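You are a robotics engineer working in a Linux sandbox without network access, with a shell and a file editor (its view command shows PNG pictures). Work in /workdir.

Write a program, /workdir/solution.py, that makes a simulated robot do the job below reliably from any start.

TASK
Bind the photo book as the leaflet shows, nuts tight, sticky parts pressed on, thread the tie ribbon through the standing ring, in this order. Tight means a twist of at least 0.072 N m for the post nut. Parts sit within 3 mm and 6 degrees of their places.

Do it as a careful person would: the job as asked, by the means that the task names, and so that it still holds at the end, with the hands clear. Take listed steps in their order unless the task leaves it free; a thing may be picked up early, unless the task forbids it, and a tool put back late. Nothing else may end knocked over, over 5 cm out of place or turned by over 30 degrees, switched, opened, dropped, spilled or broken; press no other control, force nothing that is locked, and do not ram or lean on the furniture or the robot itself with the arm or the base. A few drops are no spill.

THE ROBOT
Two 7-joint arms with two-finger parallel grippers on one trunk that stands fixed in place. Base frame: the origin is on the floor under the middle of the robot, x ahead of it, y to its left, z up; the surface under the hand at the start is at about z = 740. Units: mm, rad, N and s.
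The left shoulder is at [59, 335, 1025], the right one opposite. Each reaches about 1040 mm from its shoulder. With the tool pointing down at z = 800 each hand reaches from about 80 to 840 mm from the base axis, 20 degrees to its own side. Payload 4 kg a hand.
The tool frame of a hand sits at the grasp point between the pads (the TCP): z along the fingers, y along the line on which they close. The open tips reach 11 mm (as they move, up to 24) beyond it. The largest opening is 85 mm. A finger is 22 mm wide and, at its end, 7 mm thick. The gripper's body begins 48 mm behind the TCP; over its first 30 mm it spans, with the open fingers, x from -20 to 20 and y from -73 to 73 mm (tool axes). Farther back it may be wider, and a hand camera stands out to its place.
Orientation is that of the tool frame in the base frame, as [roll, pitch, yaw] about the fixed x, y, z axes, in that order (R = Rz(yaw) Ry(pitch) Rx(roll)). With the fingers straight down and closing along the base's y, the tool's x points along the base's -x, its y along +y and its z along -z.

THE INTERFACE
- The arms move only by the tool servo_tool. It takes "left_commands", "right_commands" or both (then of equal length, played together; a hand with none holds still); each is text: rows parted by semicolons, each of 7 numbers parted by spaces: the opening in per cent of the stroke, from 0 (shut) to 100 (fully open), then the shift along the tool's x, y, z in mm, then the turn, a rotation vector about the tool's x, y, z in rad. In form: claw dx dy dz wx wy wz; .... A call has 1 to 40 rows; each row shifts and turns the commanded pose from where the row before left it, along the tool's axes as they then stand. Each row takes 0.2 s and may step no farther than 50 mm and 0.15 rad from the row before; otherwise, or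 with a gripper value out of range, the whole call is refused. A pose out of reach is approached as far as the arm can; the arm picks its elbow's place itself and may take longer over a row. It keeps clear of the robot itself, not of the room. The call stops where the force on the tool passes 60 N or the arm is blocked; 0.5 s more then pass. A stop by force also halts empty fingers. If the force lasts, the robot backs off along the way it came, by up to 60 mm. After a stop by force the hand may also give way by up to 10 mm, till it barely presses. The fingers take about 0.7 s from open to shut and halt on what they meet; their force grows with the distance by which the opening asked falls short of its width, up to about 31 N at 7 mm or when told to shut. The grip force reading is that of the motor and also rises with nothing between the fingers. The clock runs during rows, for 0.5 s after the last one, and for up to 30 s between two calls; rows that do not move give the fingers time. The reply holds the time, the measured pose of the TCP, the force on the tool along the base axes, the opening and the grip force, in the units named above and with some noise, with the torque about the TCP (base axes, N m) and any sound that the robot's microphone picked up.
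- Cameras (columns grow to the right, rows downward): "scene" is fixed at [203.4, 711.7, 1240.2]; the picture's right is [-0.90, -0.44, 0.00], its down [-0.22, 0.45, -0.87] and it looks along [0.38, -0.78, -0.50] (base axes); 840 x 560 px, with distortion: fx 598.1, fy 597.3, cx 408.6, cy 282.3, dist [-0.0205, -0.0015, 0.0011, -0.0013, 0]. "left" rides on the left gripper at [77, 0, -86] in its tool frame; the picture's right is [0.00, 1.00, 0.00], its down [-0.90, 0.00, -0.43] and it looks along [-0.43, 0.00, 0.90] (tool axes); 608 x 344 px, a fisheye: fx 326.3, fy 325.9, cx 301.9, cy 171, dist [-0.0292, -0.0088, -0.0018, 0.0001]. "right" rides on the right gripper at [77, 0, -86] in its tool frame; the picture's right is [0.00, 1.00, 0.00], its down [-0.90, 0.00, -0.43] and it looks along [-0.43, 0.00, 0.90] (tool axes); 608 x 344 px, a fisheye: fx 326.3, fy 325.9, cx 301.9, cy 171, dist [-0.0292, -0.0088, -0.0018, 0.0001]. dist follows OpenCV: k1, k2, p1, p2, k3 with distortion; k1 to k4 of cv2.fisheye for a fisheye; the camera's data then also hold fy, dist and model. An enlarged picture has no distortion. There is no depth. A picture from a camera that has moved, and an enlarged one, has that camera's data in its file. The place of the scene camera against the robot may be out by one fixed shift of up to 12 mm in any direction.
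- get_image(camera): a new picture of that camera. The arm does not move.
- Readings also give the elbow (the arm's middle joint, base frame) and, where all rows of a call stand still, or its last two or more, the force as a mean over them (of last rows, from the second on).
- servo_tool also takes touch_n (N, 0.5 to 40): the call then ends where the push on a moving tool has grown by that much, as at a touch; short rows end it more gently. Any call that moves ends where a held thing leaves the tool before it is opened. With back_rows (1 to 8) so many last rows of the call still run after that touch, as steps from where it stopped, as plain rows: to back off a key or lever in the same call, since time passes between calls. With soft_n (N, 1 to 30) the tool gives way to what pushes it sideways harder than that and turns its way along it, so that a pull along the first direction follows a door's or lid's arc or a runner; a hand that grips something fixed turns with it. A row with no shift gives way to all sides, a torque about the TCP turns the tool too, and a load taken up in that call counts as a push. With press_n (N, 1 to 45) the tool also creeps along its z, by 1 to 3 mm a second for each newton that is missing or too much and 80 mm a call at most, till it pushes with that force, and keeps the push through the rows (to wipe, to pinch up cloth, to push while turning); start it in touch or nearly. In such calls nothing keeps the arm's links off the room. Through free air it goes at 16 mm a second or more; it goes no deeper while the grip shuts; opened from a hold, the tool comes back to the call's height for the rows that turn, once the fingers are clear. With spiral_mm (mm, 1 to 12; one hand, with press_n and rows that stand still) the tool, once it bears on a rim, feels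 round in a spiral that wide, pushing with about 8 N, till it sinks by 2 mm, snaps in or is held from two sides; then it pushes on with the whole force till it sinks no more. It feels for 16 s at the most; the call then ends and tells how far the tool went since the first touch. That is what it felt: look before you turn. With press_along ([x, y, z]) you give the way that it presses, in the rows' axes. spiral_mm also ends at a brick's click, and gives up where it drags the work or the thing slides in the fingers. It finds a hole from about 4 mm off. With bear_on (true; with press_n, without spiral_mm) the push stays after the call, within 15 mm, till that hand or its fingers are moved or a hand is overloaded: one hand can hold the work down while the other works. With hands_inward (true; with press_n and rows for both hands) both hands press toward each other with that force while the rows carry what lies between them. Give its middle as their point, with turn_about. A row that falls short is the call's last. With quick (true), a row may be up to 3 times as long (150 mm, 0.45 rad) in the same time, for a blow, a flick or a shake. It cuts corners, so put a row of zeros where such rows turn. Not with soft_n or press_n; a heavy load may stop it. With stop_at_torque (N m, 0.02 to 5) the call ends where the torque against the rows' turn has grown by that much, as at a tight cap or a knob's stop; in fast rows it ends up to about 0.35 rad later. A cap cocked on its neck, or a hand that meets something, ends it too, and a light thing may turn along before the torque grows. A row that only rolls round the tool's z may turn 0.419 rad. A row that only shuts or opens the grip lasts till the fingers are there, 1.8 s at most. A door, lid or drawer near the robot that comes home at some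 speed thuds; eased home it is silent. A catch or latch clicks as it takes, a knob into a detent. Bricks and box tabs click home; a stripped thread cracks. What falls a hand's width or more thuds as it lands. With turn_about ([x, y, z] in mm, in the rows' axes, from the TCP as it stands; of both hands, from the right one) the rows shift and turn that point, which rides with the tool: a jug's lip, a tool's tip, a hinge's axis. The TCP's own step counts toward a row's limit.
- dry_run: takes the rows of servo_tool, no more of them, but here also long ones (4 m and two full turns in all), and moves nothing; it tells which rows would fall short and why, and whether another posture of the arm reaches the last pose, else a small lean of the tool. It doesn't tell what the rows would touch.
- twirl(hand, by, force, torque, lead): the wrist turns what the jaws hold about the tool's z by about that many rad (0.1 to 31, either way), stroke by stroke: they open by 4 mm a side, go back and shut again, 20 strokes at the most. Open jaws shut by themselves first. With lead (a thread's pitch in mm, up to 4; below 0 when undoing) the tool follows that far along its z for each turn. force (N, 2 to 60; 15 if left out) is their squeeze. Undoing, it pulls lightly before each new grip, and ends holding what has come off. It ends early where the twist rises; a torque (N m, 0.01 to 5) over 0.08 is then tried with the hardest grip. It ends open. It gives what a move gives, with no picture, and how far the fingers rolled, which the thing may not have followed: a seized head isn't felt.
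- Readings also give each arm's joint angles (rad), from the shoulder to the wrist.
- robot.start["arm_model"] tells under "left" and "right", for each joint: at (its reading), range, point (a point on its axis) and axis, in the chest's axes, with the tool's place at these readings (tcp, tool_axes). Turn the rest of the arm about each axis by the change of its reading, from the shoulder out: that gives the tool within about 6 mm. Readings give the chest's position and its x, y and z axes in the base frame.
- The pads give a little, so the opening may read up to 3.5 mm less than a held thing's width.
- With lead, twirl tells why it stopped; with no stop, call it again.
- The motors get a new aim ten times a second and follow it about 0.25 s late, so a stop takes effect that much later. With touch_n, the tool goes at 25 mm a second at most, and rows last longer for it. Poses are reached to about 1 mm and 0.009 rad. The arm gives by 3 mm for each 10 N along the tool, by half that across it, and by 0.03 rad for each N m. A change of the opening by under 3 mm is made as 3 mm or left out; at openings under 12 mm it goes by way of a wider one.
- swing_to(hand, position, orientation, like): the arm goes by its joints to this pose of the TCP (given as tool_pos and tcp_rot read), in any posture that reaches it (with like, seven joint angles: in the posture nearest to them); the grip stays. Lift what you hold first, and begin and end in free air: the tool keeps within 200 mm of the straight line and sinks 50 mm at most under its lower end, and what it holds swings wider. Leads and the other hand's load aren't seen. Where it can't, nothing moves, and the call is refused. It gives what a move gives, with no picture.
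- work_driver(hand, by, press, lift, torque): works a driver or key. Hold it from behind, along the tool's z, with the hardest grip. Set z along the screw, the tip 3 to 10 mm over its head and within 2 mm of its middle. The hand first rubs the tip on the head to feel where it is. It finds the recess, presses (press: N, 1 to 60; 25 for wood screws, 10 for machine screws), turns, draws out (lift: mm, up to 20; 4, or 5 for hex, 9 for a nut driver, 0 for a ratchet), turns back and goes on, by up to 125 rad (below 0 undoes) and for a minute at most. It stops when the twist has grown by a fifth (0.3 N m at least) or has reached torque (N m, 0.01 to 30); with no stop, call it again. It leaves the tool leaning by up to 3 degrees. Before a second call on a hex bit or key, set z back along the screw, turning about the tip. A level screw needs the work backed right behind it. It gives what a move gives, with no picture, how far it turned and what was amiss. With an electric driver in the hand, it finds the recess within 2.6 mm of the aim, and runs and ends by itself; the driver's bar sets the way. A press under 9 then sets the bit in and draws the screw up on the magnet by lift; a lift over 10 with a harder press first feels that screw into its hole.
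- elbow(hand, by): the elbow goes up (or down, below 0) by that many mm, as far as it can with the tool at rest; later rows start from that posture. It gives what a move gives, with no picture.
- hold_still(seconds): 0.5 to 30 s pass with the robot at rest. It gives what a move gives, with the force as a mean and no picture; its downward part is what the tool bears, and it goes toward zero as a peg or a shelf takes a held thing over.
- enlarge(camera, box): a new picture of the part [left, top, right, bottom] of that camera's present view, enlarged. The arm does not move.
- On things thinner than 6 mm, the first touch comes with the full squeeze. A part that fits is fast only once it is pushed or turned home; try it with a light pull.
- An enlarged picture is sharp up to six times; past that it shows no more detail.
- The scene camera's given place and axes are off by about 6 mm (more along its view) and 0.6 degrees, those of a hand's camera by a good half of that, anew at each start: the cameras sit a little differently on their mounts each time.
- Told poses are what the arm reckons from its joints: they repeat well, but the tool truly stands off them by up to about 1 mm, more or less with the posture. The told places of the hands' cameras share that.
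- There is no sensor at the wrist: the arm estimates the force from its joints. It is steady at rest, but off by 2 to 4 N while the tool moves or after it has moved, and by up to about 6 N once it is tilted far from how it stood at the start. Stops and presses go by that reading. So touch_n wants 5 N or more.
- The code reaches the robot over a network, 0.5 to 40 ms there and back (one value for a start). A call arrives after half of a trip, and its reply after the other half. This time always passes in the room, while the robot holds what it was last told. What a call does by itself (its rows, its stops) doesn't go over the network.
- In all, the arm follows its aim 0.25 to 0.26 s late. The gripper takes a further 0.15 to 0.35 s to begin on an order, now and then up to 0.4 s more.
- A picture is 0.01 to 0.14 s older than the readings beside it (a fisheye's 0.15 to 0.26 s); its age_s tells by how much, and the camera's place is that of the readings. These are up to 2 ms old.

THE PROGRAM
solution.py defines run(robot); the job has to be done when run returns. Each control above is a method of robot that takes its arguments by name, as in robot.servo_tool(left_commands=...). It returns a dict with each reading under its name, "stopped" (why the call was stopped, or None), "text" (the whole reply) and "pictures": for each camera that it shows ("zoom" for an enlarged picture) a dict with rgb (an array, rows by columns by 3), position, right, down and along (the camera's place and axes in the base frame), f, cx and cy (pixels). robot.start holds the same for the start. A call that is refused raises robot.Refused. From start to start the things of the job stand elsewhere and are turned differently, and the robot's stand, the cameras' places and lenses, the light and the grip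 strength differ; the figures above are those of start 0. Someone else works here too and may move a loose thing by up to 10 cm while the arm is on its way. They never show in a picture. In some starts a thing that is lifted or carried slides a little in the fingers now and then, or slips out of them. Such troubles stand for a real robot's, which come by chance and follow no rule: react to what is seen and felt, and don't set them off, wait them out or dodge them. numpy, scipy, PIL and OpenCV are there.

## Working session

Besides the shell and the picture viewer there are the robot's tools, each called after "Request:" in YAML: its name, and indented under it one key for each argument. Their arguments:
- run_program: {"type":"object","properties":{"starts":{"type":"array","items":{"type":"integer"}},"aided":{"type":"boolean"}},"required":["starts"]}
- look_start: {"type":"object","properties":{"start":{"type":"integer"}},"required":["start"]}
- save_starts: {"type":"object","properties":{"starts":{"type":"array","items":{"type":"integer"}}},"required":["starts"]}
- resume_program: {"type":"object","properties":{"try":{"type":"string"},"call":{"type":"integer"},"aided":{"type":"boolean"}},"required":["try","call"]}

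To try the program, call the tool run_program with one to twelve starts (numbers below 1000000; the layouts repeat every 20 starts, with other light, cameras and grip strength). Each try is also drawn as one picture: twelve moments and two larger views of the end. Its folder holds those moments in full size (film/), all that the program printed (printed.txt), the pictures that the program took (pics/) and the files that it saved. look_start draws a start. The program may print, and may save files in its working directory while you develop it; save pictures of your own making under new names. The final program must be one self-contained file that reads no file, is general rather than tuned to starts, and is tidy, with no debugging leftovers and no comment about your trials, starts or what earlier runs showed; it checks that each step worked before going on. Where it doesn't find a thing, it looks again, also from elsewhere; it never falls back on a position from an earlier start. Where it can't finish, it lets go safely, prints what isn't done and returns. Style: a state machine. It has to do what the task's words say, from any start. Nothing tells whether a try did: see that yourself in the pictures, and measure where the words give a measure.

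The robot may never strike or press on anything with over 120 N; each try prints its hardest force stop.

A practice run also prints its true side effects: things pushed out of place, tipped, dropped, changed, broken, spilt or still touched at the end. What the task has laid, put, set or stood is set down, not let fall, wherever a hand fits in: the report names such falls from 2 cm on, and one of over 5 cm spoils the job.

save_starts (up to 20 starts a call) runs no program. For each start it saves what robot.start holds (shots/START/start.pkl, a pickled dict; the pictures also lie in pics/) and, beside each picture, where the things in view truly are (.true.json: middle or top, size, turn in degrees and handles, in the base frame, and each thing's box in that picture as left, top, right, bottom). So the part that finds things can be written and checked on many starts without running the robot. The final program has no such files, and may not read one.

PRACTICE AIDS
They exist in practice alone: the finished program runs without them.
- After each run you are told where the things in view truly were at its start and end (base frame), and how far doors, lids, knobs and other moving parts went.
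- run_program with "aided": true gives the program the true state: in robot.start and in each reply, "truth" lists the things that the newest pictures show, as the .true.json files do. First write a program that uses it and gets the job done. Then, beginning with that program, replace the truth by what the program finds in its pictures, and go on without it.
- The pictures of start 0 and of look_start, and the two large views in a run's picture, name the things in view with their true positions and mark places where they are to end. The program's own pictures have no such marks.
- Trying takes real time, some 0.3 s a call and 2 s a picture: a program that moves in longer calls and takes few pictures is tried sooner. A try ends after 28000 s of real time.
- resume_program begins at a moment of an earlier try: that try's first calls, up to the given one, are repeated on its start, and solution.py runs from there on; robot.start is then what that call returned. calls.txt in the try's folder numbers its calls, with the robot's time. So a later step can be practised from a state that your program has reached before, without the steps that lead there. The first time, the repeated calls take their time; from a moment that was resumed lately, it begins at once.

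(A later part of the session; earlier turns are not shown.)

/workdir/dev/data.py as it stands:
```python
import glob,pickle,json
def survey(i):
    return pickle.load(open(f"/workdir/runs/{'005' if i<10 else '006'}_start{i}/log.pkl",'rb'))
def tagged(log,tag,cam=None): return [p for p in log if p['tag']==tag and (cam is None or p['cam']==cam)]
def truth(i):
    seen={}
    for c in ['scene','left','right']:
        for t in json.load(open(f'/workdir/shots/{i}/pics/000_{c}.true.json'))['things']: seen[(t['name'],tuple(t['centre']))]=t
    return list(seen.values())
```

```bash
cd /workdir; cat dev/vm.py; cat dev/lib.py; python dev/vm.py 055_start108 4 380 28 29 30 31 32 33 34 35
```

```text
"""vm.py RUN cols size idx|tag ... : pictures of a run's log with their fitted marks"""
import sys,glob,pickle; sys.path.insert(0,'/workdir/dev')
import numpy as np, cv2
from view import sheet
class Pic(dict):
    def __missing__(s,k):
        if k!='rgb': raise KeyError(k)
        return np.ascontiguousarray(cv2.imdecode(s['jpg'],1)[...,::-1])
def runlog(r):
    g=glob.glob(f"/workdir/runs/{r}/log.pkl") or glob.glob(f"/workdir/runs/{r}*/log.pkl")
    return [Pic(p) for p in pickle.load(open(g[0],'rb'))]
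def marked(p):
    im=np.ascontiguousarray(p['rgb'])
    for m in p.get('marks',[])[-2:]:
        for u in m.reshape(-1,2):
            if np.all(np.abs(u)<5000): cv2.circle(im,tuple(int(round(x*8)) for x in u),8,(0,255,0),-1,cv2.LINE_AA,3)
    return im
if __name__=="__main__":
    ims=[];lab=[]
    for r in sys.argv[1].split(','):
        L=runlog(r); ids=[]
        for a in sys.argv[4:]:
            if ':' in a: ids+=list(range(len(L)))[slice(*[int(x) if x else None for x in a.split(':')])]
            elif a.lstrip('-').isdigit(): ids.append(int(a)%len(L))
            else: ids+=[i for i,p in enumerate(L) if a in (p['tag'],p.get('state'))]
        for i in ids: ims.append(marked(L[i])); lab.append(f"{r} {i} {L[i]['tag']}")
    sheet(ims,'/workdir/tmp/a.png',int(sys.argv[2]),int(sys.argv[3]),lab)
import sys,os,pickle,glob,time; sys.path.insert(0,'/workdir/dev')
for f in sorted(glob.glob('/workdir/src/*.py')): exec(compile(open(f).read(),f,'exec'))
from data import *; from view import sheet
np.set_printoptions(precision=2,suppress=True,linewidth=200)
def draw(view,items,scale=1):
    im=np.ascontiguousarray(np.clip(view.rgb,0,255).astype(np.uint8))
    if scale!=1: im=cv2.resize(im,None,fx=scale,fy=scale,interpolation=cv2.INTER_CUBIC)
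    for pts,col in items:
        for u in view.project(np.array(pts).reshape(-1,3)):
            if np.all(np.abs(u)<5000): cv2.circle(im,tuple(int(round(x*8)) for x in (u+0.5)*scale-0.5),8,col,-1,cv2.LINE_AA,3)
    return im
def ortho(v,plane,half,step,grid=10):
    im=v.sample(grid_on(plane,half,step)); im=np.ascontiguousarray(im.transpose(1,0,2)[::-1].clip(0,255).astype(np.uint8))
    if grid:
        for k in np.arange(-(half//grid)*grid,half,grid):
            for l in np.arange(-(half//grid)*grid,half,grid):
                cv2.drawMarker(im,(int(round((k+half)/step)),im.shape[0]-1-int(round((l+half)/step))),(0,0,255) if k or l else (0,255,0),cv2.MARKER_CROSS,7)
    return im
class FakeLink:
    def __init__(s,i=5): s.readings=pickle.load(open(f'/workdir/shots/{i}/start.pkl','rb'))
_FL=FakeLink()
def arms(i):
    M=pickle.load(open('/workdir/tmp/mounts.pkl','rb')); out={}
    for h in ('left','right'):
        a=Arm(_FL,h); a.mount,a.zoom=M[i,h]; out[h]=a
    return out
def views(i,tag,h):
    a=arms(i)[h]; T={t['name']:t for t in truth(i)}
    C=np.array(T['blue photo page']['centre'])+[0,65,0] if h=='left' else np.array(T['heart sticker']['centre'])+[83,-20,0]
    a.grey=table_grey([View(p,a,C,190) for p in tagged(survey(i),'cal',h)]); return [View(p,a,C,190) for p in tagged(survey(i),tag,h)]
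from vm import runlog
def lv(p):
    a=Arm(_FL,p['cam']); a.mount,a.zoom=p['mount'],p['zoom']; a.grey=p.get('grey',a.grey); v=View(p,a,p['point'],p.get('radius',50)); v.width=p['width']; v.tool=p.get('tool'); return v
def show(p): return "%s rpy %s" % (place(p), np.degrees(Rotation.from_matrix(p[:3, :3]).as_euler("xyz")))
```

```bash
cd /workdir; for s in 103 112 115; do echo "## $s"; awk '/^== .* PARK_NUT/{p=1} /^== .* GREEN_TAG/{p=0} p' runs/055_start$s/out.txt | cut -c1-200; done
```

```text
## 103
== 4 PARK_NUT call 154 t 276.1 pic 28 laid 0 fail 0 00:28:40
    body [29, 30, 31] measure_nut/inspect 0.98 [ 384.1 -285.9  740.2] rpy [   1.6   -1.6 -127.1] tilt 2 0.2s
    fit [29, 30, 31] upright_nut/measure_nut 0.99 [ 383.9 -285.7  740.4] rpy [-0. -0.  0.] | moved [-0.1  0.   0.2] rpy [-0. -0.  0.]
    hind [29, 30, 31] best 0 [0.3 0.3 0.4 0.4 0.4 0.4] 1.1s
    STOP play/go/close_on/take touch [384.7, -285.2, 769.5] [-0.7, 0.4, 1.3]
While laying out the nuts: the fingers meet something beside the nut.
    jaws right t 330.5 00:29:11 [ 384.7 -285.2  769.5] F [-0.5, 0.2, 0.4] w 33.5 g 0.1
== 5 PARK_NUT call 181 t 332.2 pic 33 laid 0 fail 1 00:29:12
    body [33, 34, 35] measure_nut/inspect 0.91 [ 383.3 -286.4  739.9] rpy [  7.3   3.4 116.3] tilt 8 0.4s
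    fit [33, 34, 35] upright_nut/measure_nut 0.99 [ 383.8 -285.6  740. ] rpy [-0. -0.  0.] | moved [-0.1  0.   0.2] rpy [-0. -0.  0.]
    hind [33, 34, 35] best 38 [0.4 0.4 0.4 0.4 0.4 0.4] 1.6s
    jaws right t 382.5 00:29:40 [ 379.3 -285.   766.1] F [-1.0, -0.4, -0.7] w 14.8 g 23.9
    STOP play/go/lower/set_down touch [455.7, -28.2, 777.8] [-0.3, -0.1, 0.1]
    jaws right t 397.3 00:29:51 [455.7 -28.2 777.9] F [-0.4, 0.0, -0.2] w 24.8 g 0.1
    body [37, 38, 39] measure_nut/inspect 0.97 [456.5 -24.  751.9] rpy [ 1.7 -0.2 -0.5] tilt 2 0.4s
    fit [37, 38, 39] upright_nut/measure_nut 0.99 [456.5 -24.1 752.1] rpy [0. 0. 0.] | moved [0.1 0.1 0.2] rpy [0. 0. 0.]
== 6 PARK_NUT call 229 t 433.9 pic 40 laid 0 fail 0 00:30:10
    body [41, 42, 43] measure_nut/inspect 0.96 [ 417.2 -335.3  740.4] rpy [ 6.5  0.1 92.5] tilt 7 0.4s
    fit [41, 42, 43] upright_nut/measure_nut 1.00 [ 418.  -335.3  740.5] rpy [-0. -0.  0.] | moved [ 0.  -0.1  0.1] rpy [-0. -0.  0.]
    hind [41, 42, 43] best 36 [0.  0.  0.2 0.2 0.2 0.2] 1.9s
    STOP play/go/close_on/take touch [419.0, -335.4, 769.4] [-1.6, -0.1, 1.7]
While laying out the nuts: the fingers meet something beside the nut.
    jaws right t 491.6 00:30:44 [ 419.  -335.4  769.4] F [-1.6, -0.2, 1.0] w 33.2 g 0.1
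== 7 PARK_NUT call 257 t 493.3 pic 45 laid 0 fail 1 00:30:45
    body [45, 46, 47] measure_nut/inspect 0.97 [ 417.5 -335.6  740. ] rpy [-2.3  4.4  0.3] tilt 5 0.6s
    fit [45, 46, 47] upright_nut/measure_nut 0.98 [ 418.1 -335.4  740.1] rpy [0. 0. 0.] | moved [ 0.1 -0.1  0.2] rpy [0. 0. 0.]
    hind [45, 46, 47] best 1 [0.4 0.4 0.4 0.4 0.4 0.4] 1.4s
    jaws right t 535.6 00:31:11 [ 418.3 -335.6  769.9] F [-1.4, -0.6, 0.8] w 14.8 g 24.5
    STOP play/go/lower/set_down touch [501.9, -24.3, 781.5] [-1.3, -0.7, -0.2]
    jaws right t 548.2 00:31:19 [501.9 -24.3 781.5] F [-1.3, -0.7, -0.5] w 24.8 g 0.0
    body [49, 50, 51] measure_nut/inspect 0.97 [502.5 -24.2 751.9] rpy [   2.9   -1.2 -153.3] tilt 3 0.4s
    fit [49, 50, 51] upright_nut/measure_nut 0.85 [502.5 -23.8 752. ] rpy [ 0. -0. -0.] | moved [0.  0.2 0.4] rpy [ 0. -0. -0.]
## 112
== 4 PARK_NUT call 151 t 285.1 pic 28 laid 0 fail 0 00:29:11
    body [29, 30, 31] measure_nut/inspect 0.96 [ 350.5 -343.3  746.1] rpy [ 1.3  3.9 61.8] tilt 4 0.4s
    fit [29, 30, 31] upright_nut/measure_nut 0.83 [ 350.9 -342.9  746.4] rpy [ 0. -0. -0.] | moved [-0.  -0.1  0.5] rpy [ 0. -0. -0.]
    hind [29, 30, 31] best 0 [0. 0. 0. 0. 0. 0.] 1.5s
    jaws right t 341.7 00:29:43 [ 351.3 -342.7  772.6] F [0.0, 1.0, 0.0] w 14.8 g 16.8
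    STOP play/go/lower/set_down touch [359.0, -125.5, 778.4] [-1.1, 2.2, 1.6]
    jaws right t 353.5 00:29:50 [ 359.  -125.5  778.4] F [-0.9, 2.2, 1.1] w 25.2 g 0.1
    body [33, 34, 35] measure_nut/inspect 0.94 [ 358.8 -125.3  752.7] rpy [ 8.   2.  31.4] tilt 8 0.4s
    fit [33, 34, 35] upright_nut/measure_nut 0.83 [ 359.5 -126.   752.7] rpy [ 0. -0. -0.] | moved [ 0.  -0.1  0.4] rpy [ 0. -0. -0.]
== 5 PARK_NUT call 200 t 390.4 pic 36 laid 0 fail 0 00:30:10
    body [37, 38, 39] measure_nut/inspect 1.00 [ 285.3 -418.3  743. ] rpy [ 11.8 -23.9 -30.2] tilt 26 0.3s
    hind [37, 38, 39] best 0 [0.] 1.5s
    STOP play/go/close_on/take touch [281.2, -418.8, 769.8] [-1.2, 0.9, 1.0]
While laying out the nuts: the fingers meet something beside the nut.
    jaws right t 462.5 00:30:47 [ 281.2 -418.7  769.8] F [-1.3, 0.7, 0.6] w 33.6 g 0.0
== 6 PARK_NUT call 228 t 464.2 pic 41 laid 0 fail 1 00:30:48
    body [41, 42, 43] measure_nut/inspect 0.95 [ 285.4 -418.1  743.5] rpy [ 27.5  -0.4 -90.6] tilt 28 0.4s
    hind [41, 42, 43] best 0 [3.] 1.6s
    STOP play/go/close_on/take touch [281.5, -418.9, 770.0] [-0.1, 0.4, 0.3]
While laying out the nuts: the fingers meet something beside the nut.
    jaws right t 528.5 00:31:21 [ 281.5 -418.9  770. ] F [0.0, 0.3, -0.2] w 32.8 g 0.0
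== 7 PARK_NUT call 252 t 530.2 pic 45 laid 0 fail 2 00:31:22
    body [45, 46, 47] measure_nut/inspect 1.00 [ 285.  -418.3  743.3] rpy [  21.8    9.3 -116.2] tilt 24 0.4s
    hind [45, 46, 47] best 0 [6.] 1.5s
    jaws right t 594.4 00:31:57 [ 281.5 -418.8  770.5] F [-1.3, 0.5, 6.8] w 14.8 g 17.2
    STOP play/go/lower/set_down touch [402.6, -133.3, 778.5] [-0.5, 0.3, 0.6]
    jaws right t 620.0 00:32:26 [ 402.6 -133.3  778.5] F [-0.5, 0.6, 0.1] w 24.9 g 0.1
    body [49, 50, 51] measure_nut/inspect 1.00 [ 403.4 -124.9  752.4] rpy [  4.5  -3.4 122.3] tilt 6 0.4s
    fit [49, 50, 51] upright_nut/measure_nut 0.99 [ 404.  -124.9  752.6] rpy [0. 0. 0.] | moved [-0.1  0.1  0.1] rpy [0. 0. 0.]
## 115
== 4 PARK_NUT call 160 t 292.0 pic 28 laid 0 fail 0 00:28:52
    body [29, 30, 31] measure_nut/inspect 0.82 [ 473.9 -297.4  746.7] rpy [ 8.4 -2.4 -1.2] tilt 9 0.3s
    fit [29, 30, 31] upright_nut/measure_nut 0.69 [ 473.7 -298.2  746.8] rpy [ 0. -0. -0.] | moved [ 0.2  0.1 -0.6] rpy [ 0. -0. -0.]
    hind [29, 30, 31] best 0 [0. 0. 0. 0. 0. 0.] 1.7s
    jaws right t 346.9 00:29:24 [ 473.7 -298.5  772.4] F [-0.2, -1.2, 0.0] w 14.5 g 17.7
    STOP play/go/lower/set_down touch [507.4, -73.1, 778.2] [-1.6, 0.2, 0.8]
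    jaws right t 358.8 00:29:34 [507.5 -73.  778.2] F [-1.5, 0.1, 0.5] w 24.8 g 0.2
    body [33, 34, 35] measure_nut/inspect 0.85 [507.8 -71.7 752.8] rpy [10.2  2.1 -0.2] tilt 10 0.3s
    fit [33, 34, 35] upright_nut/measure_nut 0.65 [508.1 -72.7 752.9] rpy [ 0. -0. -0.] | moved [0.2 0.1 0.4] rpy [ 0. -0. -0.]
== 5 PARK_NUT call 209 t 395.2 pic 36 laid 0 fail 0 00:29:54
    body [37, 38, 39] measure_nut/inspect 0.88 [ 438.8 -301.   743.1] rpy [  15.1   13.5 -146.8] tilt 20 0.6s
    hind [37, 38, 39] best 0 [0.] 1.1s
    STOP play/go/close_on/take touch [434.5, -299.7, 770.2] [-0.2, 0.3, -0.6]
While laying out the nuts: the fingers meet something beside the nut.
    jaws right t 454.9 00:30:28 [ 434.6 -299.7  770.2] F [-0.1, 0.4, -0.7] w 33.6 g 0.1
== 6 PARK_NUT call 237 t 456.6 pic 41 laid 0 fail 1 00:30:28
    body [41, 42, 43] measure_nut/inspect 0.94 [ 439.9 -300.3  744.1] rpy [ 30.3  -0.3 -91.3] tilt 30 0.5s
    hind [41, 42, 43] best 0 [3.] 1.2s
    STOP play/go/close_on/take touch [434.4, -301.1, 770.0] [-0.2, -0.1, 1.6]
While laying out the nuts: the fingers meet something beside the nut.
    jaws right t 511.9 00:31:00 [ 434.5 -301.1  770. ] F [-0.2, -0.1, 1.5] w 32.9 g 0.1
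== 7 PARK_NUT call 261 t 513.6 pic 45 laid 0 fail 2 00:31:01
    body [45, 46, 47] measure_nut/inspect 0.97 [ 440.  -300.4  744.1] rpy [ 30.3  -1.9 -89.9] tilt 30 0.3s
    hind [45, 46, 47] best 0 [6.] 1.4s
    STOP play/go/close_on/take touch [434.3, -300.4, 770.3] [-2.2, 0.0, 1.5]
While laying out the nuts: the fingers meet something beside the nut.
    jaws right t 569.3 00:31:32 [ 434.3 -300.4  770.3] F [-2.3, -0.1, 1.6] w 32.9 g 0.1
== 8 PARK_NUT call 285 t 571.0 pic 49 laid 0 fail 3 00:31:33
    body [49, 50, 51] measure_nut/inspect 0.88 [ 440.3 -300.7  744.1] rpy [ 30.8  -2.9 -91.6] tilt 31 0.4s
    hind [49, 50, 51] best 0 [9.] 1.0s
    STOP play/go/close_on/take touch [433.3, -299.6, 770.0] [-0.8, -0.2, 0.1]
While laying out the nuts: the fingers meet something beside the nut.
    jaws right t 626.3 00:32:04 [ 433.4 -299.6  770. ] F [-1.0, -0.2, 0.1] w 33.1 g 0.1
== 9 PARK_NUT call 309 t 628.0 pic 53 laid 0 fail 4 00:32:05
    body [53, 54, 55] measure_nut/inspect 0.99 [ 440.1 -300.8  743.9] rpy [ 30.8  -3.3 -91.9] tilt 31 0.4s
    hind [53, 54, 55] best 0 [12.] 1.5s
    jaws right t 683.9 00:32:57 [ 434.1 -298.9  770.7] F [-1.4, -1.0, 7.7] w 14.7 g 16.7
    STOP play/go/lower/set_down touch [554.4, -82.4, 779.1] [-1.8, -1.4, 1.4]
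    jaws right t 698.5 00:33:19 [554.4 -82.4 779.1] F [-1.9, -1.4, 0.7] w 25.3 g 0.1
    body [57, 58, 59] measure_nut/inspect 0.85 [555.  -73.  753.1] rpy [ 8.5 -0.3 57.2] tilt 8 0.4s
    fit [57, 58, 59] upright_nut/measure_nut 0.60 [555.7 -73.5 753.3] rpy [ 0. -0. -0.] | moved [-0.1 -0.1  0.3] rpy [ 0. -0. -0.]
```

View /workdir/tmp/a.png

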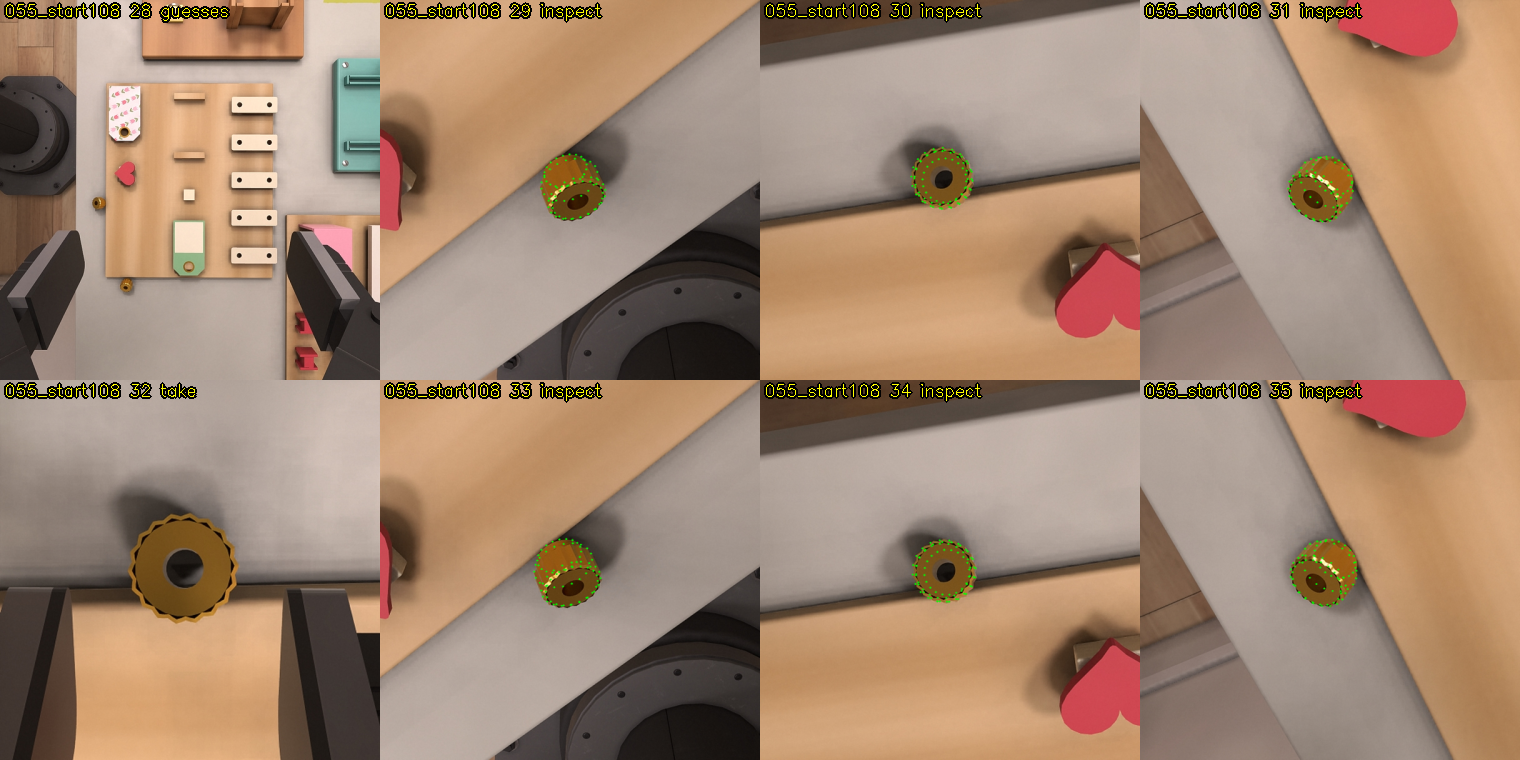

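```bash
cd /workdir; diff src_bak_053/e_hand.py src/e_hand.py; grep -h "meet something beside" runs/05[0-3]_*/out.txt | sort | uniq -c
```

```text
8a9,10
> PEELING_ANGLES = np.radians(np.arange(2.5, 46, 2.5))
> LAYING_GAP = 1.5
17a20,24
>     @property
>     def lies_free(self):
>         """Whether there is room under the part's edges: on its stand, or for a tag's head, out of the jig."""
>         return on_rack(self.pose) or (self.part in (GREEN_TAG, WHITE_TAG) and self.pose[2, 3] > JIG_HEIGHT - 4)
> 
77a85,108
> def peeling_way(sighting):
>     """The level way to the side on which a part shows under one that sticks to it, or None.
> 
>     The ring sticks to whatever it stands on, and the green tag to whatever lies flat on it.
>     """
>     part, pose, views = sighting
> 
>     def showing(points, *tints):
>         return np.mean([sum(view.sample(apply(pose, points)[None], view.mask(tint))[0] for tint in tints) for view in views], 0)
> 
>     if part is BACK_COVER and views and tilt(pose) < 0.18:
>         rim = lattice(span(64, 1), span(38, 1))
>         green = rim[showing(rim, GREEN) > 0.6]
>         if len(green) > 30 and pose[2, 3] > BOARD + 4:
>             return unit(pose[:3, 0] * (1, 1, 0)) * np.sign(green[:, 0].mean())
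>     if part is RING and views and pose[2, 3] > RACK + 1 and tilt(pose) < 0.15:
>         rim = np.concatenate([radius * around(48) for radius in (20, 24, 28, 32)])
>         card = rim[showing(rim, WOOD, GREY) < 0.3]
>         if len(card) > 10:
>             along = np.linalg.svd(card)[2][0]
>             return unit(pose[:3, :3] @ along * (1, 1, 0)) * math.copysign(1, along @ card.mean(0))
>     return None
> 
> 
114c145
<             lowest = z if on_rack(sighting.pose) else 11 * abs(math.sin(lean)) - 1
---
>             lowest = 11 * abs(math.sin(lean)) - (RACK - BOARD - 0.8 if sighting.lies_free else 1)
119a151,155
>     def within_reach(self, sighting, grip, most=0.11):
>         """A grip, tilted if the part lies too near the shoulder or too far from it."""
>         tool = self.eased(sighting.pose @ grip.pose, sighting.part.middle(sighting.pose), most)
>         return grip._replace(pose=inverse(sighting.pose) @ tool)
> 
123,126c159,161
<             tool = self.eased(goal @ pinch(hold.point, hold.yaw + yaw, hold.width), place(goal))
<             grip = inverse(goal) @ raised(tool, 8 * math.sin(math.pi - tilt(tool)))
<             if self.can_work(sighting.pose @ grip) and self.can_work(tool):
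<                 return Grip(grip, hold.width)
---
>             grip = self.within_reach(sighting, Grip(pinch(hold.point, hold.yaw + yaw, hold.width), hold.width))
>             if self.can_work(sighting.pose @ grip.pose) and self.can_work(self.eased(goal @ grip.pose, place(goal))):
>                 return grip
131a167
>         way = peeling_way(sighting)
137a174,181
>         self.close_on(part, pose, grip)
>         if way is None:
>             self.move(raised(self.pose, HOVER), pace=8)
>         else:
>             self.peel(pose, way)
>         self.check_hold()
> 
>     def close_on(self, part, pose, grip):
149,150c193,200
<         self.move(raised(self.pose, HOVER), pace=8)
<         self.check_hold()
---
> 
>     def peel(self, pose, way):
>         """Tilts the held part up about its edge, which parts it from what sticks under it, and lifts it."""
>         start, corners = self.pose, apply(pose, self.part.body)
>         pivot = place(pose) + way * ((corners - place(pose)) @ way).max()
>         self.go(*(swung(start, pivot, angle * np.cross(UP, way)) for angle in PEELING_ANGLES), pace=3, touch_n=8)
>         self.go(raised(self.pose, HOVER), pace=5)
>         self.move(raised(start, HOVER + 10), pace=10)
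180c230
<         if share < 0.45:
---
>         if share < 0.4:
206a257,263
> 
>     def lay_loosely(self, goal):
>         """Brings the held sticky part to just over its place, so that it settles flat when the jaws open."""
>         target = self.eased(self.aim_for(goal), place(goal), reach=UTMOST_REACH - 6)
>         self.approach(target, (12, 9, 7, 5))
>         self.check_hold()
>         self.lower(raised(target, LAYING_GAP), 5)
```

```bash
cd /workdir; awk '/^== 20 /,/^== 24 /' runs/055_start110/out.txt | cut -c1-200; grep -n "measure_nut" runs/055_start110/out.txt | head -12 | cut -c1-200; python dev/vm.py 055_start110 4 380 33 34 41 42 98 99 100 105; cp tmp/a.png tmp/b.png; python dev/vm.py 055_start101 4 380 56:64
```

```text
== 20 SQUARE call 639 t 1035.5 pic 97 laid 11 fail 0 00:51:52
    jaws left t 1046.4 00:52:19 [583.3  32.6 821.3] F [-1.6, 1.1, 2.2] w 58.0 g 18.4
    jaws left t 1048.2 00:52:27 [583.2  32.6 821.3] F [-1.6, 1.1, 2.2] w 72.4 g 0.0
    fit [97] measure_laid/in_place 0.92 [582.2  57.3 818.7] rpy [  0.    0.3 -91.5] | moved [ 0.4 -0.3 -0. ] rpy [ 0.   0.3 -0.8]
    off [-0.6 -1.3 -0. ] rpy [ 0.   0.3 -0.8]
== 21 SET_NUT call 654 t 1054.0 pic 98 laid 11 fail 0 00:52:36
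While setting the nuts on the posts: the nut has moved.
    jaws left t 1060.7 00:52:46 [458.3 -25.3 813.5] F [-2.5, 1.9, 1.6] w 33.7 g 0.2
== 22 SET_NUT call 661 t 1062.4 pic 99 laid 11 fail 1 00:52:49
    fit [99, 100, 101] upright_nut/nut_on_post 0.27 [603.5 100.9 818.6] rpy [  0.   -0.  -90.7] | moved [ 0.1 -0.  -0.1] rpy [ 0. -0. -0.]
    body [102, 103, 104] measure_nut/inspect 1.00 [458.4 -25.4 752.9] rpy [0.7 1.4 1. ] tilt 2 0.4s
    fit [102, 103, 104] upright_nut/measure_nut 1.00 [458.6 -25.5 753.1] rpy [ 0. -0. -0.] | moved [0.  0.  0.3] rpy [ 0. -0. -0.]
While setting the nuts on the posts: the nut has moved.
    jaws left t 1149.5 00:54:33 [459.  -25.4 813.6] F [-1.5, 2.1, 3.2] w 32.8 g 0.0
== 23 SET_NUT call 700 t 1151.3 pic 106 laid 11 fail 2 00:54:35
    fit [106, 107, 108] upright_nut/nut_on_post 0.33 [603.4 100.7 818.6] rpy [  0.    0.  -90.7] | moved [ 0.3 -0.1 -0.1] rpy [0. 0. 0.]
    body [109, 110, 111] measure_nut/inspect 1.00 [458.5 -25.6 752.8] rpy [-1.2  1.3  0.7] tilt 2 0.4s
    fit [109, 110, 111] upright_nut/measure_nut 1.00 [458.6 -25.4 753. ] rpy [ 0. -0. -0.] | moved [0.  0.  0.3] rpy [ 0. -0. -0.]
While setting the nuts on the posts: the nut has moved.
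    jaws left t 1238.3 00:56:17 [457.8 -24.4 813. ] F [0.6, 2.5, 2.6] w 33.1 g 0.0
== 24 SET_NUT call 739 t 1240.0 pic 113 laid 11 fail 3 00:56:20
20:    body [25, 26, 27] measure_nut/inspect 1.00 [ 522.1 -223.   746.8] rpy [   1.    -2.2 -122.3] tilt 2 0.7s
21:    fit [25, 26, 27] upright_nut/measure_nut 1.00 [ 522.2 -222.7  747. ] rpy [0. 0. 0.] | moved [0.  0.  0.4] rpy [0. 0. 0.]
26:    body [29, 30, 31] measure_nut/inspect 1.00 [458.2 -25.4 753. ] rpy [1.9 1.7 0.9] tilt 3 0.2s
27:    fit [29, 30, 31] upright_nut/measure_nut 1.00 [458.4 -25.6 753.1] rpy [ 0. -0. -0.] | moved [0.  0.  0.3] rpy [ 0. -0. -0.]
29:    body [33, 34, 35] measure_nut/inspect 0.98 [ 581.3 -325.5  744.9] rpy [29.2  8.  -5.1] tilt 30 0.4s
34:    body [37, 38, 39] measure_nut/inspect 1.00 [503.  -23.7 753. ] rpy [-0.2  1.4  0.4] tilt 1 0.4s
35:    fit [37, 38, 39] upright_nut/measure_nut 1.00 [503.2 -23.6 753.2] rpy [0. 0. 0.] | moved [-0.   0.   0.2] rpy [0. 0. 0.]
182:    body [102, 103, 104] measure_nut/inspect 1.00 [458.4 -25.4 752.9] rpy [0.7 1.4 1. ] tilt 2 0.4s
183:    fit [102, 103, 104] upright_nut/measure_nut 1.00 [458.6 -25.5 753.1] rpy [ 0. -0. -0.] | moved [0.  0.  0.3] rpy [ 0. -0. -0.]
188:    body [109, 110, 111] measure_nut/inspect 1.00 [458.5 -25.6 752.8] rpy [-1.2  1.3  0.7] tilt 2 0.4s
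189:    fit [109, 110, 111] upright_nut/measure_nut 1.00 [458.6 -25.4 753. ] rpy [ 0. -0. -0.] | moved [0.  0.  0.3] rpy [ 0. -0. -0.]
194:    body [116, 117, 118] measure_nut/inspect 1.00 [458.6 -25.6 752.6] rpy [ -0.   -1.4 -63.5] tilt 1 0.4s
```

View /workdir/tmp/b.png

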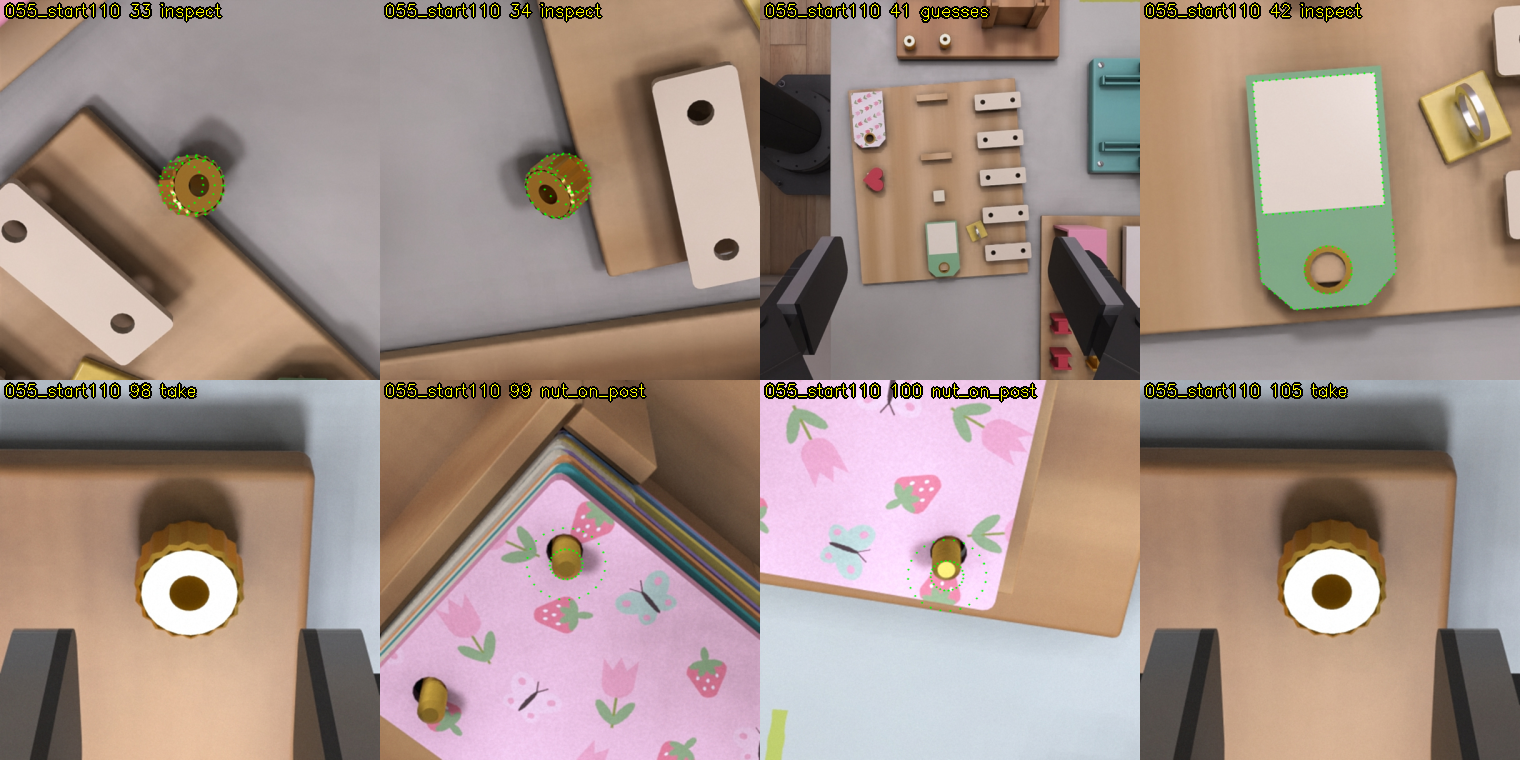

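View /workdir/tmp/a.png

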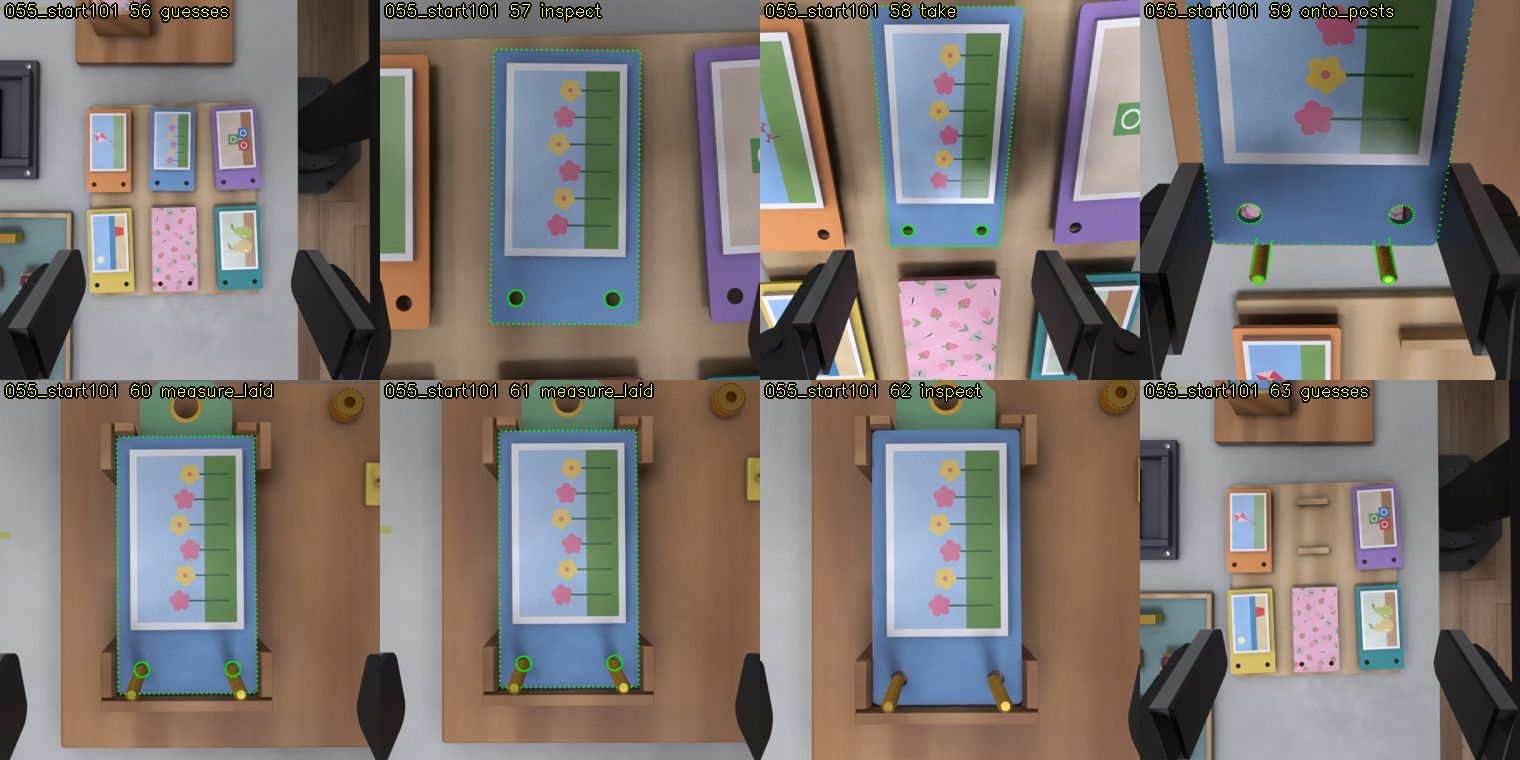

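```bash
cd /workdir; awk '/^== 9 /,/^== 11 /' runs/055_start101/out.txt | cut -c1-200
```

```text
== 9 SHEET call 348 t 648.0 pic 56 laid 0 fail 0 00:32:47
    fit [57] inspect/find 0.99 [470.2 166.3 753.3] rpy [ -0.    0.  -90.8] | moved [-0.  -0.   0.1] rpy [-0.  0. -0.]
    fit [58] confirm/take 0.98 [470.3 166.9 753.3] rpy [ -0.   -0.  -90.8] | moved [-0.6 -0.  -0. ] rpy [-0. -0.  0.]
    jaws left t 665.3 00:33:16 [471.2 207.  769.5] F [0.5, -0.1, -2.1] w 58.1 g 18.7
    fit [59] regauge/onto_posts 0.98 [535.1 -72.4 830.9] rpy [ -0.2  -0.2 -90.7] | moved [ 0.4  0.4 -0.1] rpy [-0.2 -0.2 -0.4]
    fit [59] regauge/onto_posts 0.98 [535.1 -72.4 830.9] rpy [ -0.2  -0.1 -90.7] | moved [-0.1  0.4 -0.1] rpy [-0.2 -0.1 -0.4]
    fit [59] measure_posts/onto_posts 0.57 [535.7 -41.7 787.4] rpy [ -0.    0.  -90.3] | moved [-0.  -0.1  0. ] rpy [-0.   0.  -0.2]
    jaws left t 682.9 00:35:23 [535.9  -1.8 816.4] F [0.5, 2.4, -1.1] w 66.5 g 0.1
    fit [60] measure_laid/in_place 0.90 [535.2 -44.9 792.9] rpy [  0.1   0.5 -90. ] | moved [-0.2  0.2  2.5] rpy [0.1 0.5 0.1]
    off [0.8 0.2 2.5] rpy [0.1 0.5 0.1]
While stacking the pages, the spacers and the front cover: the blue page does not lie in its place.
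    jaws left t 690.1 00:37:28 [534.2 -11.7 880.8] F [1.5, 1.6, 0.4] w 85.2 g 0.1
== 10 SHEET call 382 t 691.8 pic 61 laid 0 fail 1 00:37:41
    fit [61] measure_laid/in_place 0.89 [535.2 -45.1 792.9] rpy [ -0.    0.6 -90. ] | moved [0.4 0.5 2.5] rpy [-0.   0.6  0.3]
    off [ 3.4 -0.5  2.5] rpy [-0.   0.6  0.3]
While stacking the pages, the spacers and the front cover: the blue page is not to be seen.
    jaws left t 743.6 00:39:58 [ 559.7  123.3 1016.7] F [-0.9, 3.1, -1.1] w 85.2 g 0.1
== 11 SHEET call 422 t 745.3 pic 71 laid 0 fail 2 00:40:01
```

```bash
cd /workdir; awk '/^== 7 /,/^== 16 /' runs/055_start116/out.txt | cut -c1-230 | grep -v "^    off" | head -90; python dev/vm.py 055_start116 5 300 76:86; cp tmp/a.png tmp/b.png; grep -h "measure_laid/book" runs/05[35]_*/out.txt | sed 's/.*book //; s/rpy.*//' | tr -d '[]' | awk '{printf "%s ", $4}'
```

```text
== 7 BACK_COVER call 292 t 561.1 pic 50 laid 0 fail 0 00:31:32
    fit [50] measure_jig/back_cover 0.94 [584.6  56.1 790. ] rpy [  0.    0.  -89.6] | moved [0.2 0.4 0. ] rpy [ 0.  0. -0.]
    fit [50] measure_jig/back_cover 0.94 [584.6  56.1 790.1] rpy [  0.    0.  -89.6] | moved [0.  0.  0.1] rpy [0. 0. 0.]
    fit [51] confirm/take 0.96 [473.7  91.7 752. ] rpy [  0.    0.  -89.1] | moved [-1.1  0.5  0. ] rpy [ 0. -0. -0.]
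    jaws right t 584.7 00:31:45 [472.8 135.9 790.1] F [-0.3, 0.3, 0.8] w 42.5 g 40.4
    fit [52] regauge/put_between_guides 0.25 [583.6  56.7 809.8] rpy [  0.    0.8 -89.4] | moved [-0.4 -1.1 -0.4] rpy [-0.1  0.7  0. ]
    fit [52] regauge/put_between_guides 0.21 [583.5  61.9 809.6] rpy [ -0.    0.  -89.5] | moved [ 0.4 -1.1 -0.7] rpy [-0.1 -0.1 -0. ]
While laying the back cover in the jig: the back cover has shifted in the fingers.
    STOP play/go/lower/set_down touch [473.1, 136.0, 790.0] [0.8, 0.3, -0.4]
    jaws right t 601.6 00:31:57 [473.1 136.  790. ] F [0.8, 0.5, -1.0] w 52.7 g 0.1
== 8 BACK_COVER call 315 t 603.3 pic 53 laid 0 fail 1 00:31:58
    fit [53] measure_jig/back_cover 0.83 [584.5  56.1 790. ] rpy [  0.    0.  -89.6] | moved [-0.   1.4  0. ] rpy [ 0.  0. -0.]
    fit [53] measure_jig/back_cover 0.85 [584.5  56.1 790.1] rpy [  0.    0.  -89.6] | moved [ 0.  -0.   0.1] rpy [0. 0. 0.]
    fit [54] measure_laid/in_place 0.55 [584.7  57.9 786.4] rpy [ -0.6   1.8 -89.3] | moved [ 1.2 -0.8 -3.6] rpy [-0.6  1.8  0.2]
    body [55, 56, 57] measure_cover/inspect 0.93 [469.9  91.  752.7] rpy [ 0.6  0.  86.9] tilt 1 0.2s
    fit [55, 56, 57] measure_cover/inspect 0.93 [469.8  91.  752.8] rpy [-0.6  0.1 86.9] | moved [-0.   0.1  0.1] rpy [-1.2  0.1 -0. ]
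    hind [55, 56, 57] best 0 [0.8] 5.1s
    fit [58] confirm/take 0.96 [470.8  91.6 752.8] rpy [  0.6  -0.1 -93.2] | moved [-0.7  0.9  0. ] rpy [-0.  -0.  -0.1]
    jaws right t 679.7 00:33:15 [472.6 136.  791.5] F [-0.3, -0.6, -1.4] w 42.5 g 40.3
    fit [59] regauge/put_between_guides 0.87 [584.2  55.8 809.6] rpy [ -0.   -0.  -89.3] | moved [ 0.7 -0.6  0. ] rpy [-0.1 -0.1  0.2]
    fit [59] regauge/put_between_guides 0.88 [584.2  55.8 809.6] rpy [ -0.   -0.  -89.3] | moved [-0.3 -0.6  0. ] rpy [-0.1 -0.1  0.2]
    jaws right t 693.2 00:34:57 [584.6 101.  831.7] F [-2.1, -0.9, -0.5] w 55.3 g 0.0
    fit [60] measure_laid/in_place 0.72 [584.4  55.2 789.3] rpy [ -0.8   1.8 -89.8] | moved [ 0.9 -0.1 -0.7] rpy [-0.8  1.8 -0.2]
== 9 PRESS_COVER call 363 t 709.5 pic 61 laid 0 fail 0 00:37:54
    STOP play/go/lower/push touch [584.8, 25.6, 817.1] [-0.5, -1.0, -0.3]
    push right t 733.6 00:39:06 [585.   25.9 817.1] F [-0.3, -0.8, -0.4] w 0.0 g 30.9
    fit [61] measure_laid/book 0.83 [584.6  55.7 790.2] rpy [ -0.3   0.7 -89.5] | moved [0.5 0.1 0.2] rpy [-0.3  0.7  0.1]
    fit [62] measure_laid/book 0.83 [584.5  54.9 790.2] rpy [  0.   -0.2 -89.8] | moved [0.2 0.  0.2] rpy [ 0.  -0.2 -0.3]
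== 10 SHEET call 390 t 747.0 pic 63 laid 0 fail 0 00:39:37
    fit [64] inspect/find 1.00 [502.5 281.4 754.5] rpy [  0.    0.  -97.8] | moved [ 0.  -0.   0.2] rpy [ 0.  0. -0.]
    fit [65] confirm/take 0.99 [502.2 280.8 754.5] rpy [  0.   -0.  -97.9] | moved [ 0.6 -0.2 -0. ] rpy [ 0. -0. -0.]
    jaws left t 764.8 00:40:29 [507.5 319.6 771.3] F [0.3, -0.7, 0.2] w 58.0 g 24.0
    fit [66] regauge/onto_posts 0.99 [584.2  26.8 833.8] rpy [ -0.2  -0.5 -89.4] | moved [ 0.3 -0.8  0.1] rpy [-0.2 -0.2  0.2]
    fit [66] regauge/onto_posts 0.99 [584.2  26.8 833.8] rpy [ -0.2  -0.5 -89.4] | moved [-0.2 -0.8  0.1] rpy [-0.2 -0.2  0.2]
    fit [66] measure_posts/onto_posts 0.91 [584.5  55.  790.2] rpy [  0.    0.  -89.8] | moved [ 0.3 -0.1  0. ] rpy [0. 0. 0.]
    jaws left t 782.0 00:41:26 [585.4  94.6 819. ] F [-3.0, -0.7, 0.3] w 66.4 g 0.0
    fit [67] measure_laid/in_place 0.93 [584.1  53.7 793.7] rpy [  0.1   0.1 -89.9] | moved [ 0.2 -0.5  0.5] rpy [ 0.1  0.1 -0.1]
== 11 SHEET call 421 t 787.7 pic 68 laid 1 fail 0 00:41:40
    fit [68] inspect/find 1.00 [ 560.4 -119.2  755.1] rpy [  0.   -0.  -86.8] | moved [ 0.  -0.   0.4] rpy [ 0. -0. -0.]
    fit [69] confirm/take 1.00 [ 560.4 -119.1  755.1] rpy [ -0.   -0.  -86.8] | moved [-0.1 -0.  -0. ] rpy [-0.  -0.   0.1]
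    jaws right t 805.6 00:42:15 [ 559.6 -119.1  772.4] F [-0.5, -0.1, -0.5] w 58.0 g 23.9
    STOP play/go/move/take stopped in row 5 (right hand): the held thing left the tool; the commanded pose is now the measured one [559.9, -119.2, 801.0] [0.2, -1.6, -2.1]
While stacking the pages, the spacers and the front cover: the right arm was stopped on its way.
    jaws right t 808.3 00:42:20 [ 559.9 -119.3  801. ] F [0.5, -1.3, -1.6] w 61.6 g 0.0
== 12 SHEET call 437 t 810.0 pic 70 laid 1 fail 1 00:42:22
    fit [70] measure_laid/in_place 0.60 [584.4  99.2 793.6] rpy [  0.1   0.1 -89.5] | moved [ 0.5  0.1 -1.6] rpy [0.1 0.1 0. ]
    fit [71] inspect/find 1.00 [ 558.7 -118.8  755.2] rpy [  0.    0.  -86.7] | moved [ 0.  -0.   0.4] rpy [ 0.  0. -0.]
    fit [72, 73, 74] measure_flat/inspect 0.98 [ 559.  -118.7  755.3] rpy [  0.   -1.4 -86.7] | moved [ 0. -0.  0.] rpy [ 0.  -1.4 -0. ]
    hind [72, 73, 74] best 0 [0.] 2.4s
    fit [75] confirm/take 0.95 [ 558.8 -118.7  755.3] rpy [  0.   -1.4 -86.7] | moved [ 0.  -0.2 -0. ] rpy [-0.  0.  0.]
    jaws right t 867.7 00:44:15 [ 558.9 -117.8  772.3] F [0.4, -1.4, -0.5] w 58.0 g 23.3
    fit [76] regauge/onto_posts 0.96 [583.2  70.2 833.5] rpy [ -0.9   0.5 -89. ] | moved [ 0.8 -0.5 -0.7] rpy [-0.9  0.4  0.4]
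    fit [76] regauge/onto_posts 0.96 [583.2  70.2 833.5] rpy [ -0.9   0.5 -89. ] | moved [ 0.3 -0.5 -0.7] rpy [-0.9  0.4  0.4]
    fit [76] measure_posts/onto_posts 0.78 [584.8  55.8 790.2] rpy [ -0.    0.  -89.6] | moved [-0.2  0.1  0. ] rpy [-0.   0.  -0.1]
    jaws right t 884.1 00:45:06 [584.9 101.4 819.7] F [-1.1, -0.1, -0.5] w 66.4 g 0.1
    fit [77] measure_laid/in_place 0.89 [585.  100.2 796.1] rpy [ -0.    0.  -89.5] | moved [ 0.5 -0.3  1. ] rpy [-0.  0. -0.]
== 13 SHEET call 484 t 889.7 pic 78 laid 2 fail 0 00:45:16
    fit [78] inspect/find 1.00 [598.4 402.2 754.6] rpy [  0.    0.  -94.8] | moved [-0. -0. -0.] rpy [ 0.  0. -0.]
    fit [79] confirm/take 0.97 [598.4 401.8 754.6] rpy [  0.   -0.  -94.8] | moved [ 0.4 -0.  -0. ] rpy [ 0. -0. -0.]
    jaws left t 908.6 00:45:53 [601.3 441.7 771.7] F [-2.6, -2.3, 0.4] w 58.0 g 24.0
    fit [80] regauge/onto_posts 0.17 [582.   28.8 833.5] rpy [ -0.2   0.9 -89.9] | moved [-1.  -0.5  0.2] rpy [-0.1  0.7  0.1]
    fit [80] regauge/onto_posts 0.27 [582.5  22.2 833.4] rpy [ -0.4   0.5 -90.1] | moved [ 0.1 -0.   0.1] rpy [-0.3  0.3 -0.1]
While stacking the pages, the spacers and the front cover: the yellow page has shifted in the fingers.
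    jaws left t 930.7 00:46:55 [602.  441.3 767.3] F [-2.6, -0.7, 0.8] w 68.4 g 0.1
== 14 SHEET call 509 t 932.4 pic 81 laid 2 fail 1 00:46:57
    fit [81] measure_laid/in_place 0.29 [584.6  50.  796.3] rpy [ -0.1   1.6 -93.2] | moved [ 2.   0.2 -1.9] rpy [-0.1  1.6 -0.5]
    fit [82] inspect/find 1.00 [597.2 403.7 754.4] rpy [  0.   0. -96.] | moved [-0. -0.  0.] rpy [ 0.  0. -0.]
    fit [83, 84, 85] measure_flat/inspect 0.96 [597.1 403.8 754.1] rpy [  0.5  -0.1 -96. ] | moved [-0.  -0.1  0.2] rpy [ 0.5 -0.1 -0.1]
    hind [83, 84, 85] best 0 [0.] 4.5s
    fit [86] confirm/take 1.00 [597.2 403.6 754.1] rpy [  0.5  -0.1 -96. ] | moved [0.2 0.1 0. ] rpy [-0.  0. -0.]
    jaws left t 991.8 00:48:44 [601.6 444.2 770.8] F [-1.7, -0.6, 1.7] w 58.0 g 24.1
    fit [87] regauge/onto_posts 1.00 [584.6  27.2 832.7] rpy [ -0.2   0.2 -89.5] | moved [-0.2 -0.7  0.4] rpy [-0.2 -0.1  0.1]
    fit [87] regauge/onto_posts 1.00 [584.6  27.2 832.7] rpy [ -0.2   0.1 -89.5] | moved [ 0.3 -0.7  0.4] rpy [-0.2 -0.1  0.1]
    fit [87] measure_posts/onto_posts 0.00 [583.3  52.6 790.2] rpy [  0.    0.  -89.8] | moved [0. 0. 0.] rpy [0. 0. 0.]
While stacking the pages, the spacers and the front cover: the posts do not show.
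    STOP play/go/lower/set_down touch [601.8, 444.5, 770.7] [-2.7, -0.8, 2.5]
    jaws left t 1014.2 00:49:33 [601.8 444.5 770.7] F [-2.7, -1.1, 2.0] w 68.4 g 0.0
== 15 SHEET call 551 t 1015.9 pic 88 laid 2 fail 2 00:49:35
    fit [88] measure_laid/in_place 0.31 [584.6  49.9 796.3] rpy [ -0.1   1.8 -93.2] | moved [ 2.1  0.2 -1.9] rpy [-0.1  1.8 -0.6]
    fit [89] inspect/find 1.00 [596.9 403.7 754.4] rpy [  0.   0. -96.] | moved [-0.  -0.   0.1] rpy [ 0.  0. -0.]
    fit [90, 91, 92] measure_flat/inspect 0.98 [596.8 403.8 754.2] rpy [  0.1  -0.  -96. ] | moved [-0.  -0.1  0.1] rpy [ 0.1 -0.  -0. ]
    hind [90, 91, 92] best 0 [0.] 5.3s
    fit [93] confirm/take 1.00 [596.7 403.9 754.2] rpy [  0.1  -0.  -96. ] | moved [-0.  -0.1  0. ] rpy [ 0.  0. -0.]
    jaws left t 1077.1 00:51:04 [600.8 443.8 771.8] F [0.6, 1.1, 2.0] w 58.0 g 24.1
    fit [94] regauge/onto_posts 0.98 [585.3  26.8 834.1] rpy [  0.2  -0.5 -89.1] | moved [ 0.3 -0.5  0.1] rpy [ 0.3 -0.4  0.4]
    fit [94] regauge/onto_posts 0.98 [585.3  26.8 834.1] rpy [  0.2  -0.5 -89.1] | moved [-0.2 -0.5  0.1] rpy [ 0.3 -0.3  0.4]
    fit [94] measure_posts/onto_posts 0.00 [585.3  51.8 790.2] rpy [  0.    0.  -89.8] | moved [0. 0. 0.] rpy [0. 0. 0.]
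While stacking the pages, the spacers and the front cover: the posts do not show.
    STOP play/go/lower/set_down touch [600.8, 443.9, 772.0] [-0.7, -0.3, 2.8]
    jaws left t 1099.6 00:51:51 [600.8 443.8 772. ] F [-0.8, -0.5, 2.0] w 68.4 g 0.1
790.4 790.6 790.1 791. 789.6 787.9 791.2 790.2 791.6 790.6 791.2 791.4 789.4 788.2 789.2 787.4 790.8 789.3 791.1 790.4 789.3 790.8 791. 788.3 790.5 789.8 791.4 792.1 790.2 790.2 791.5 790.3 791.6 790.2 
```

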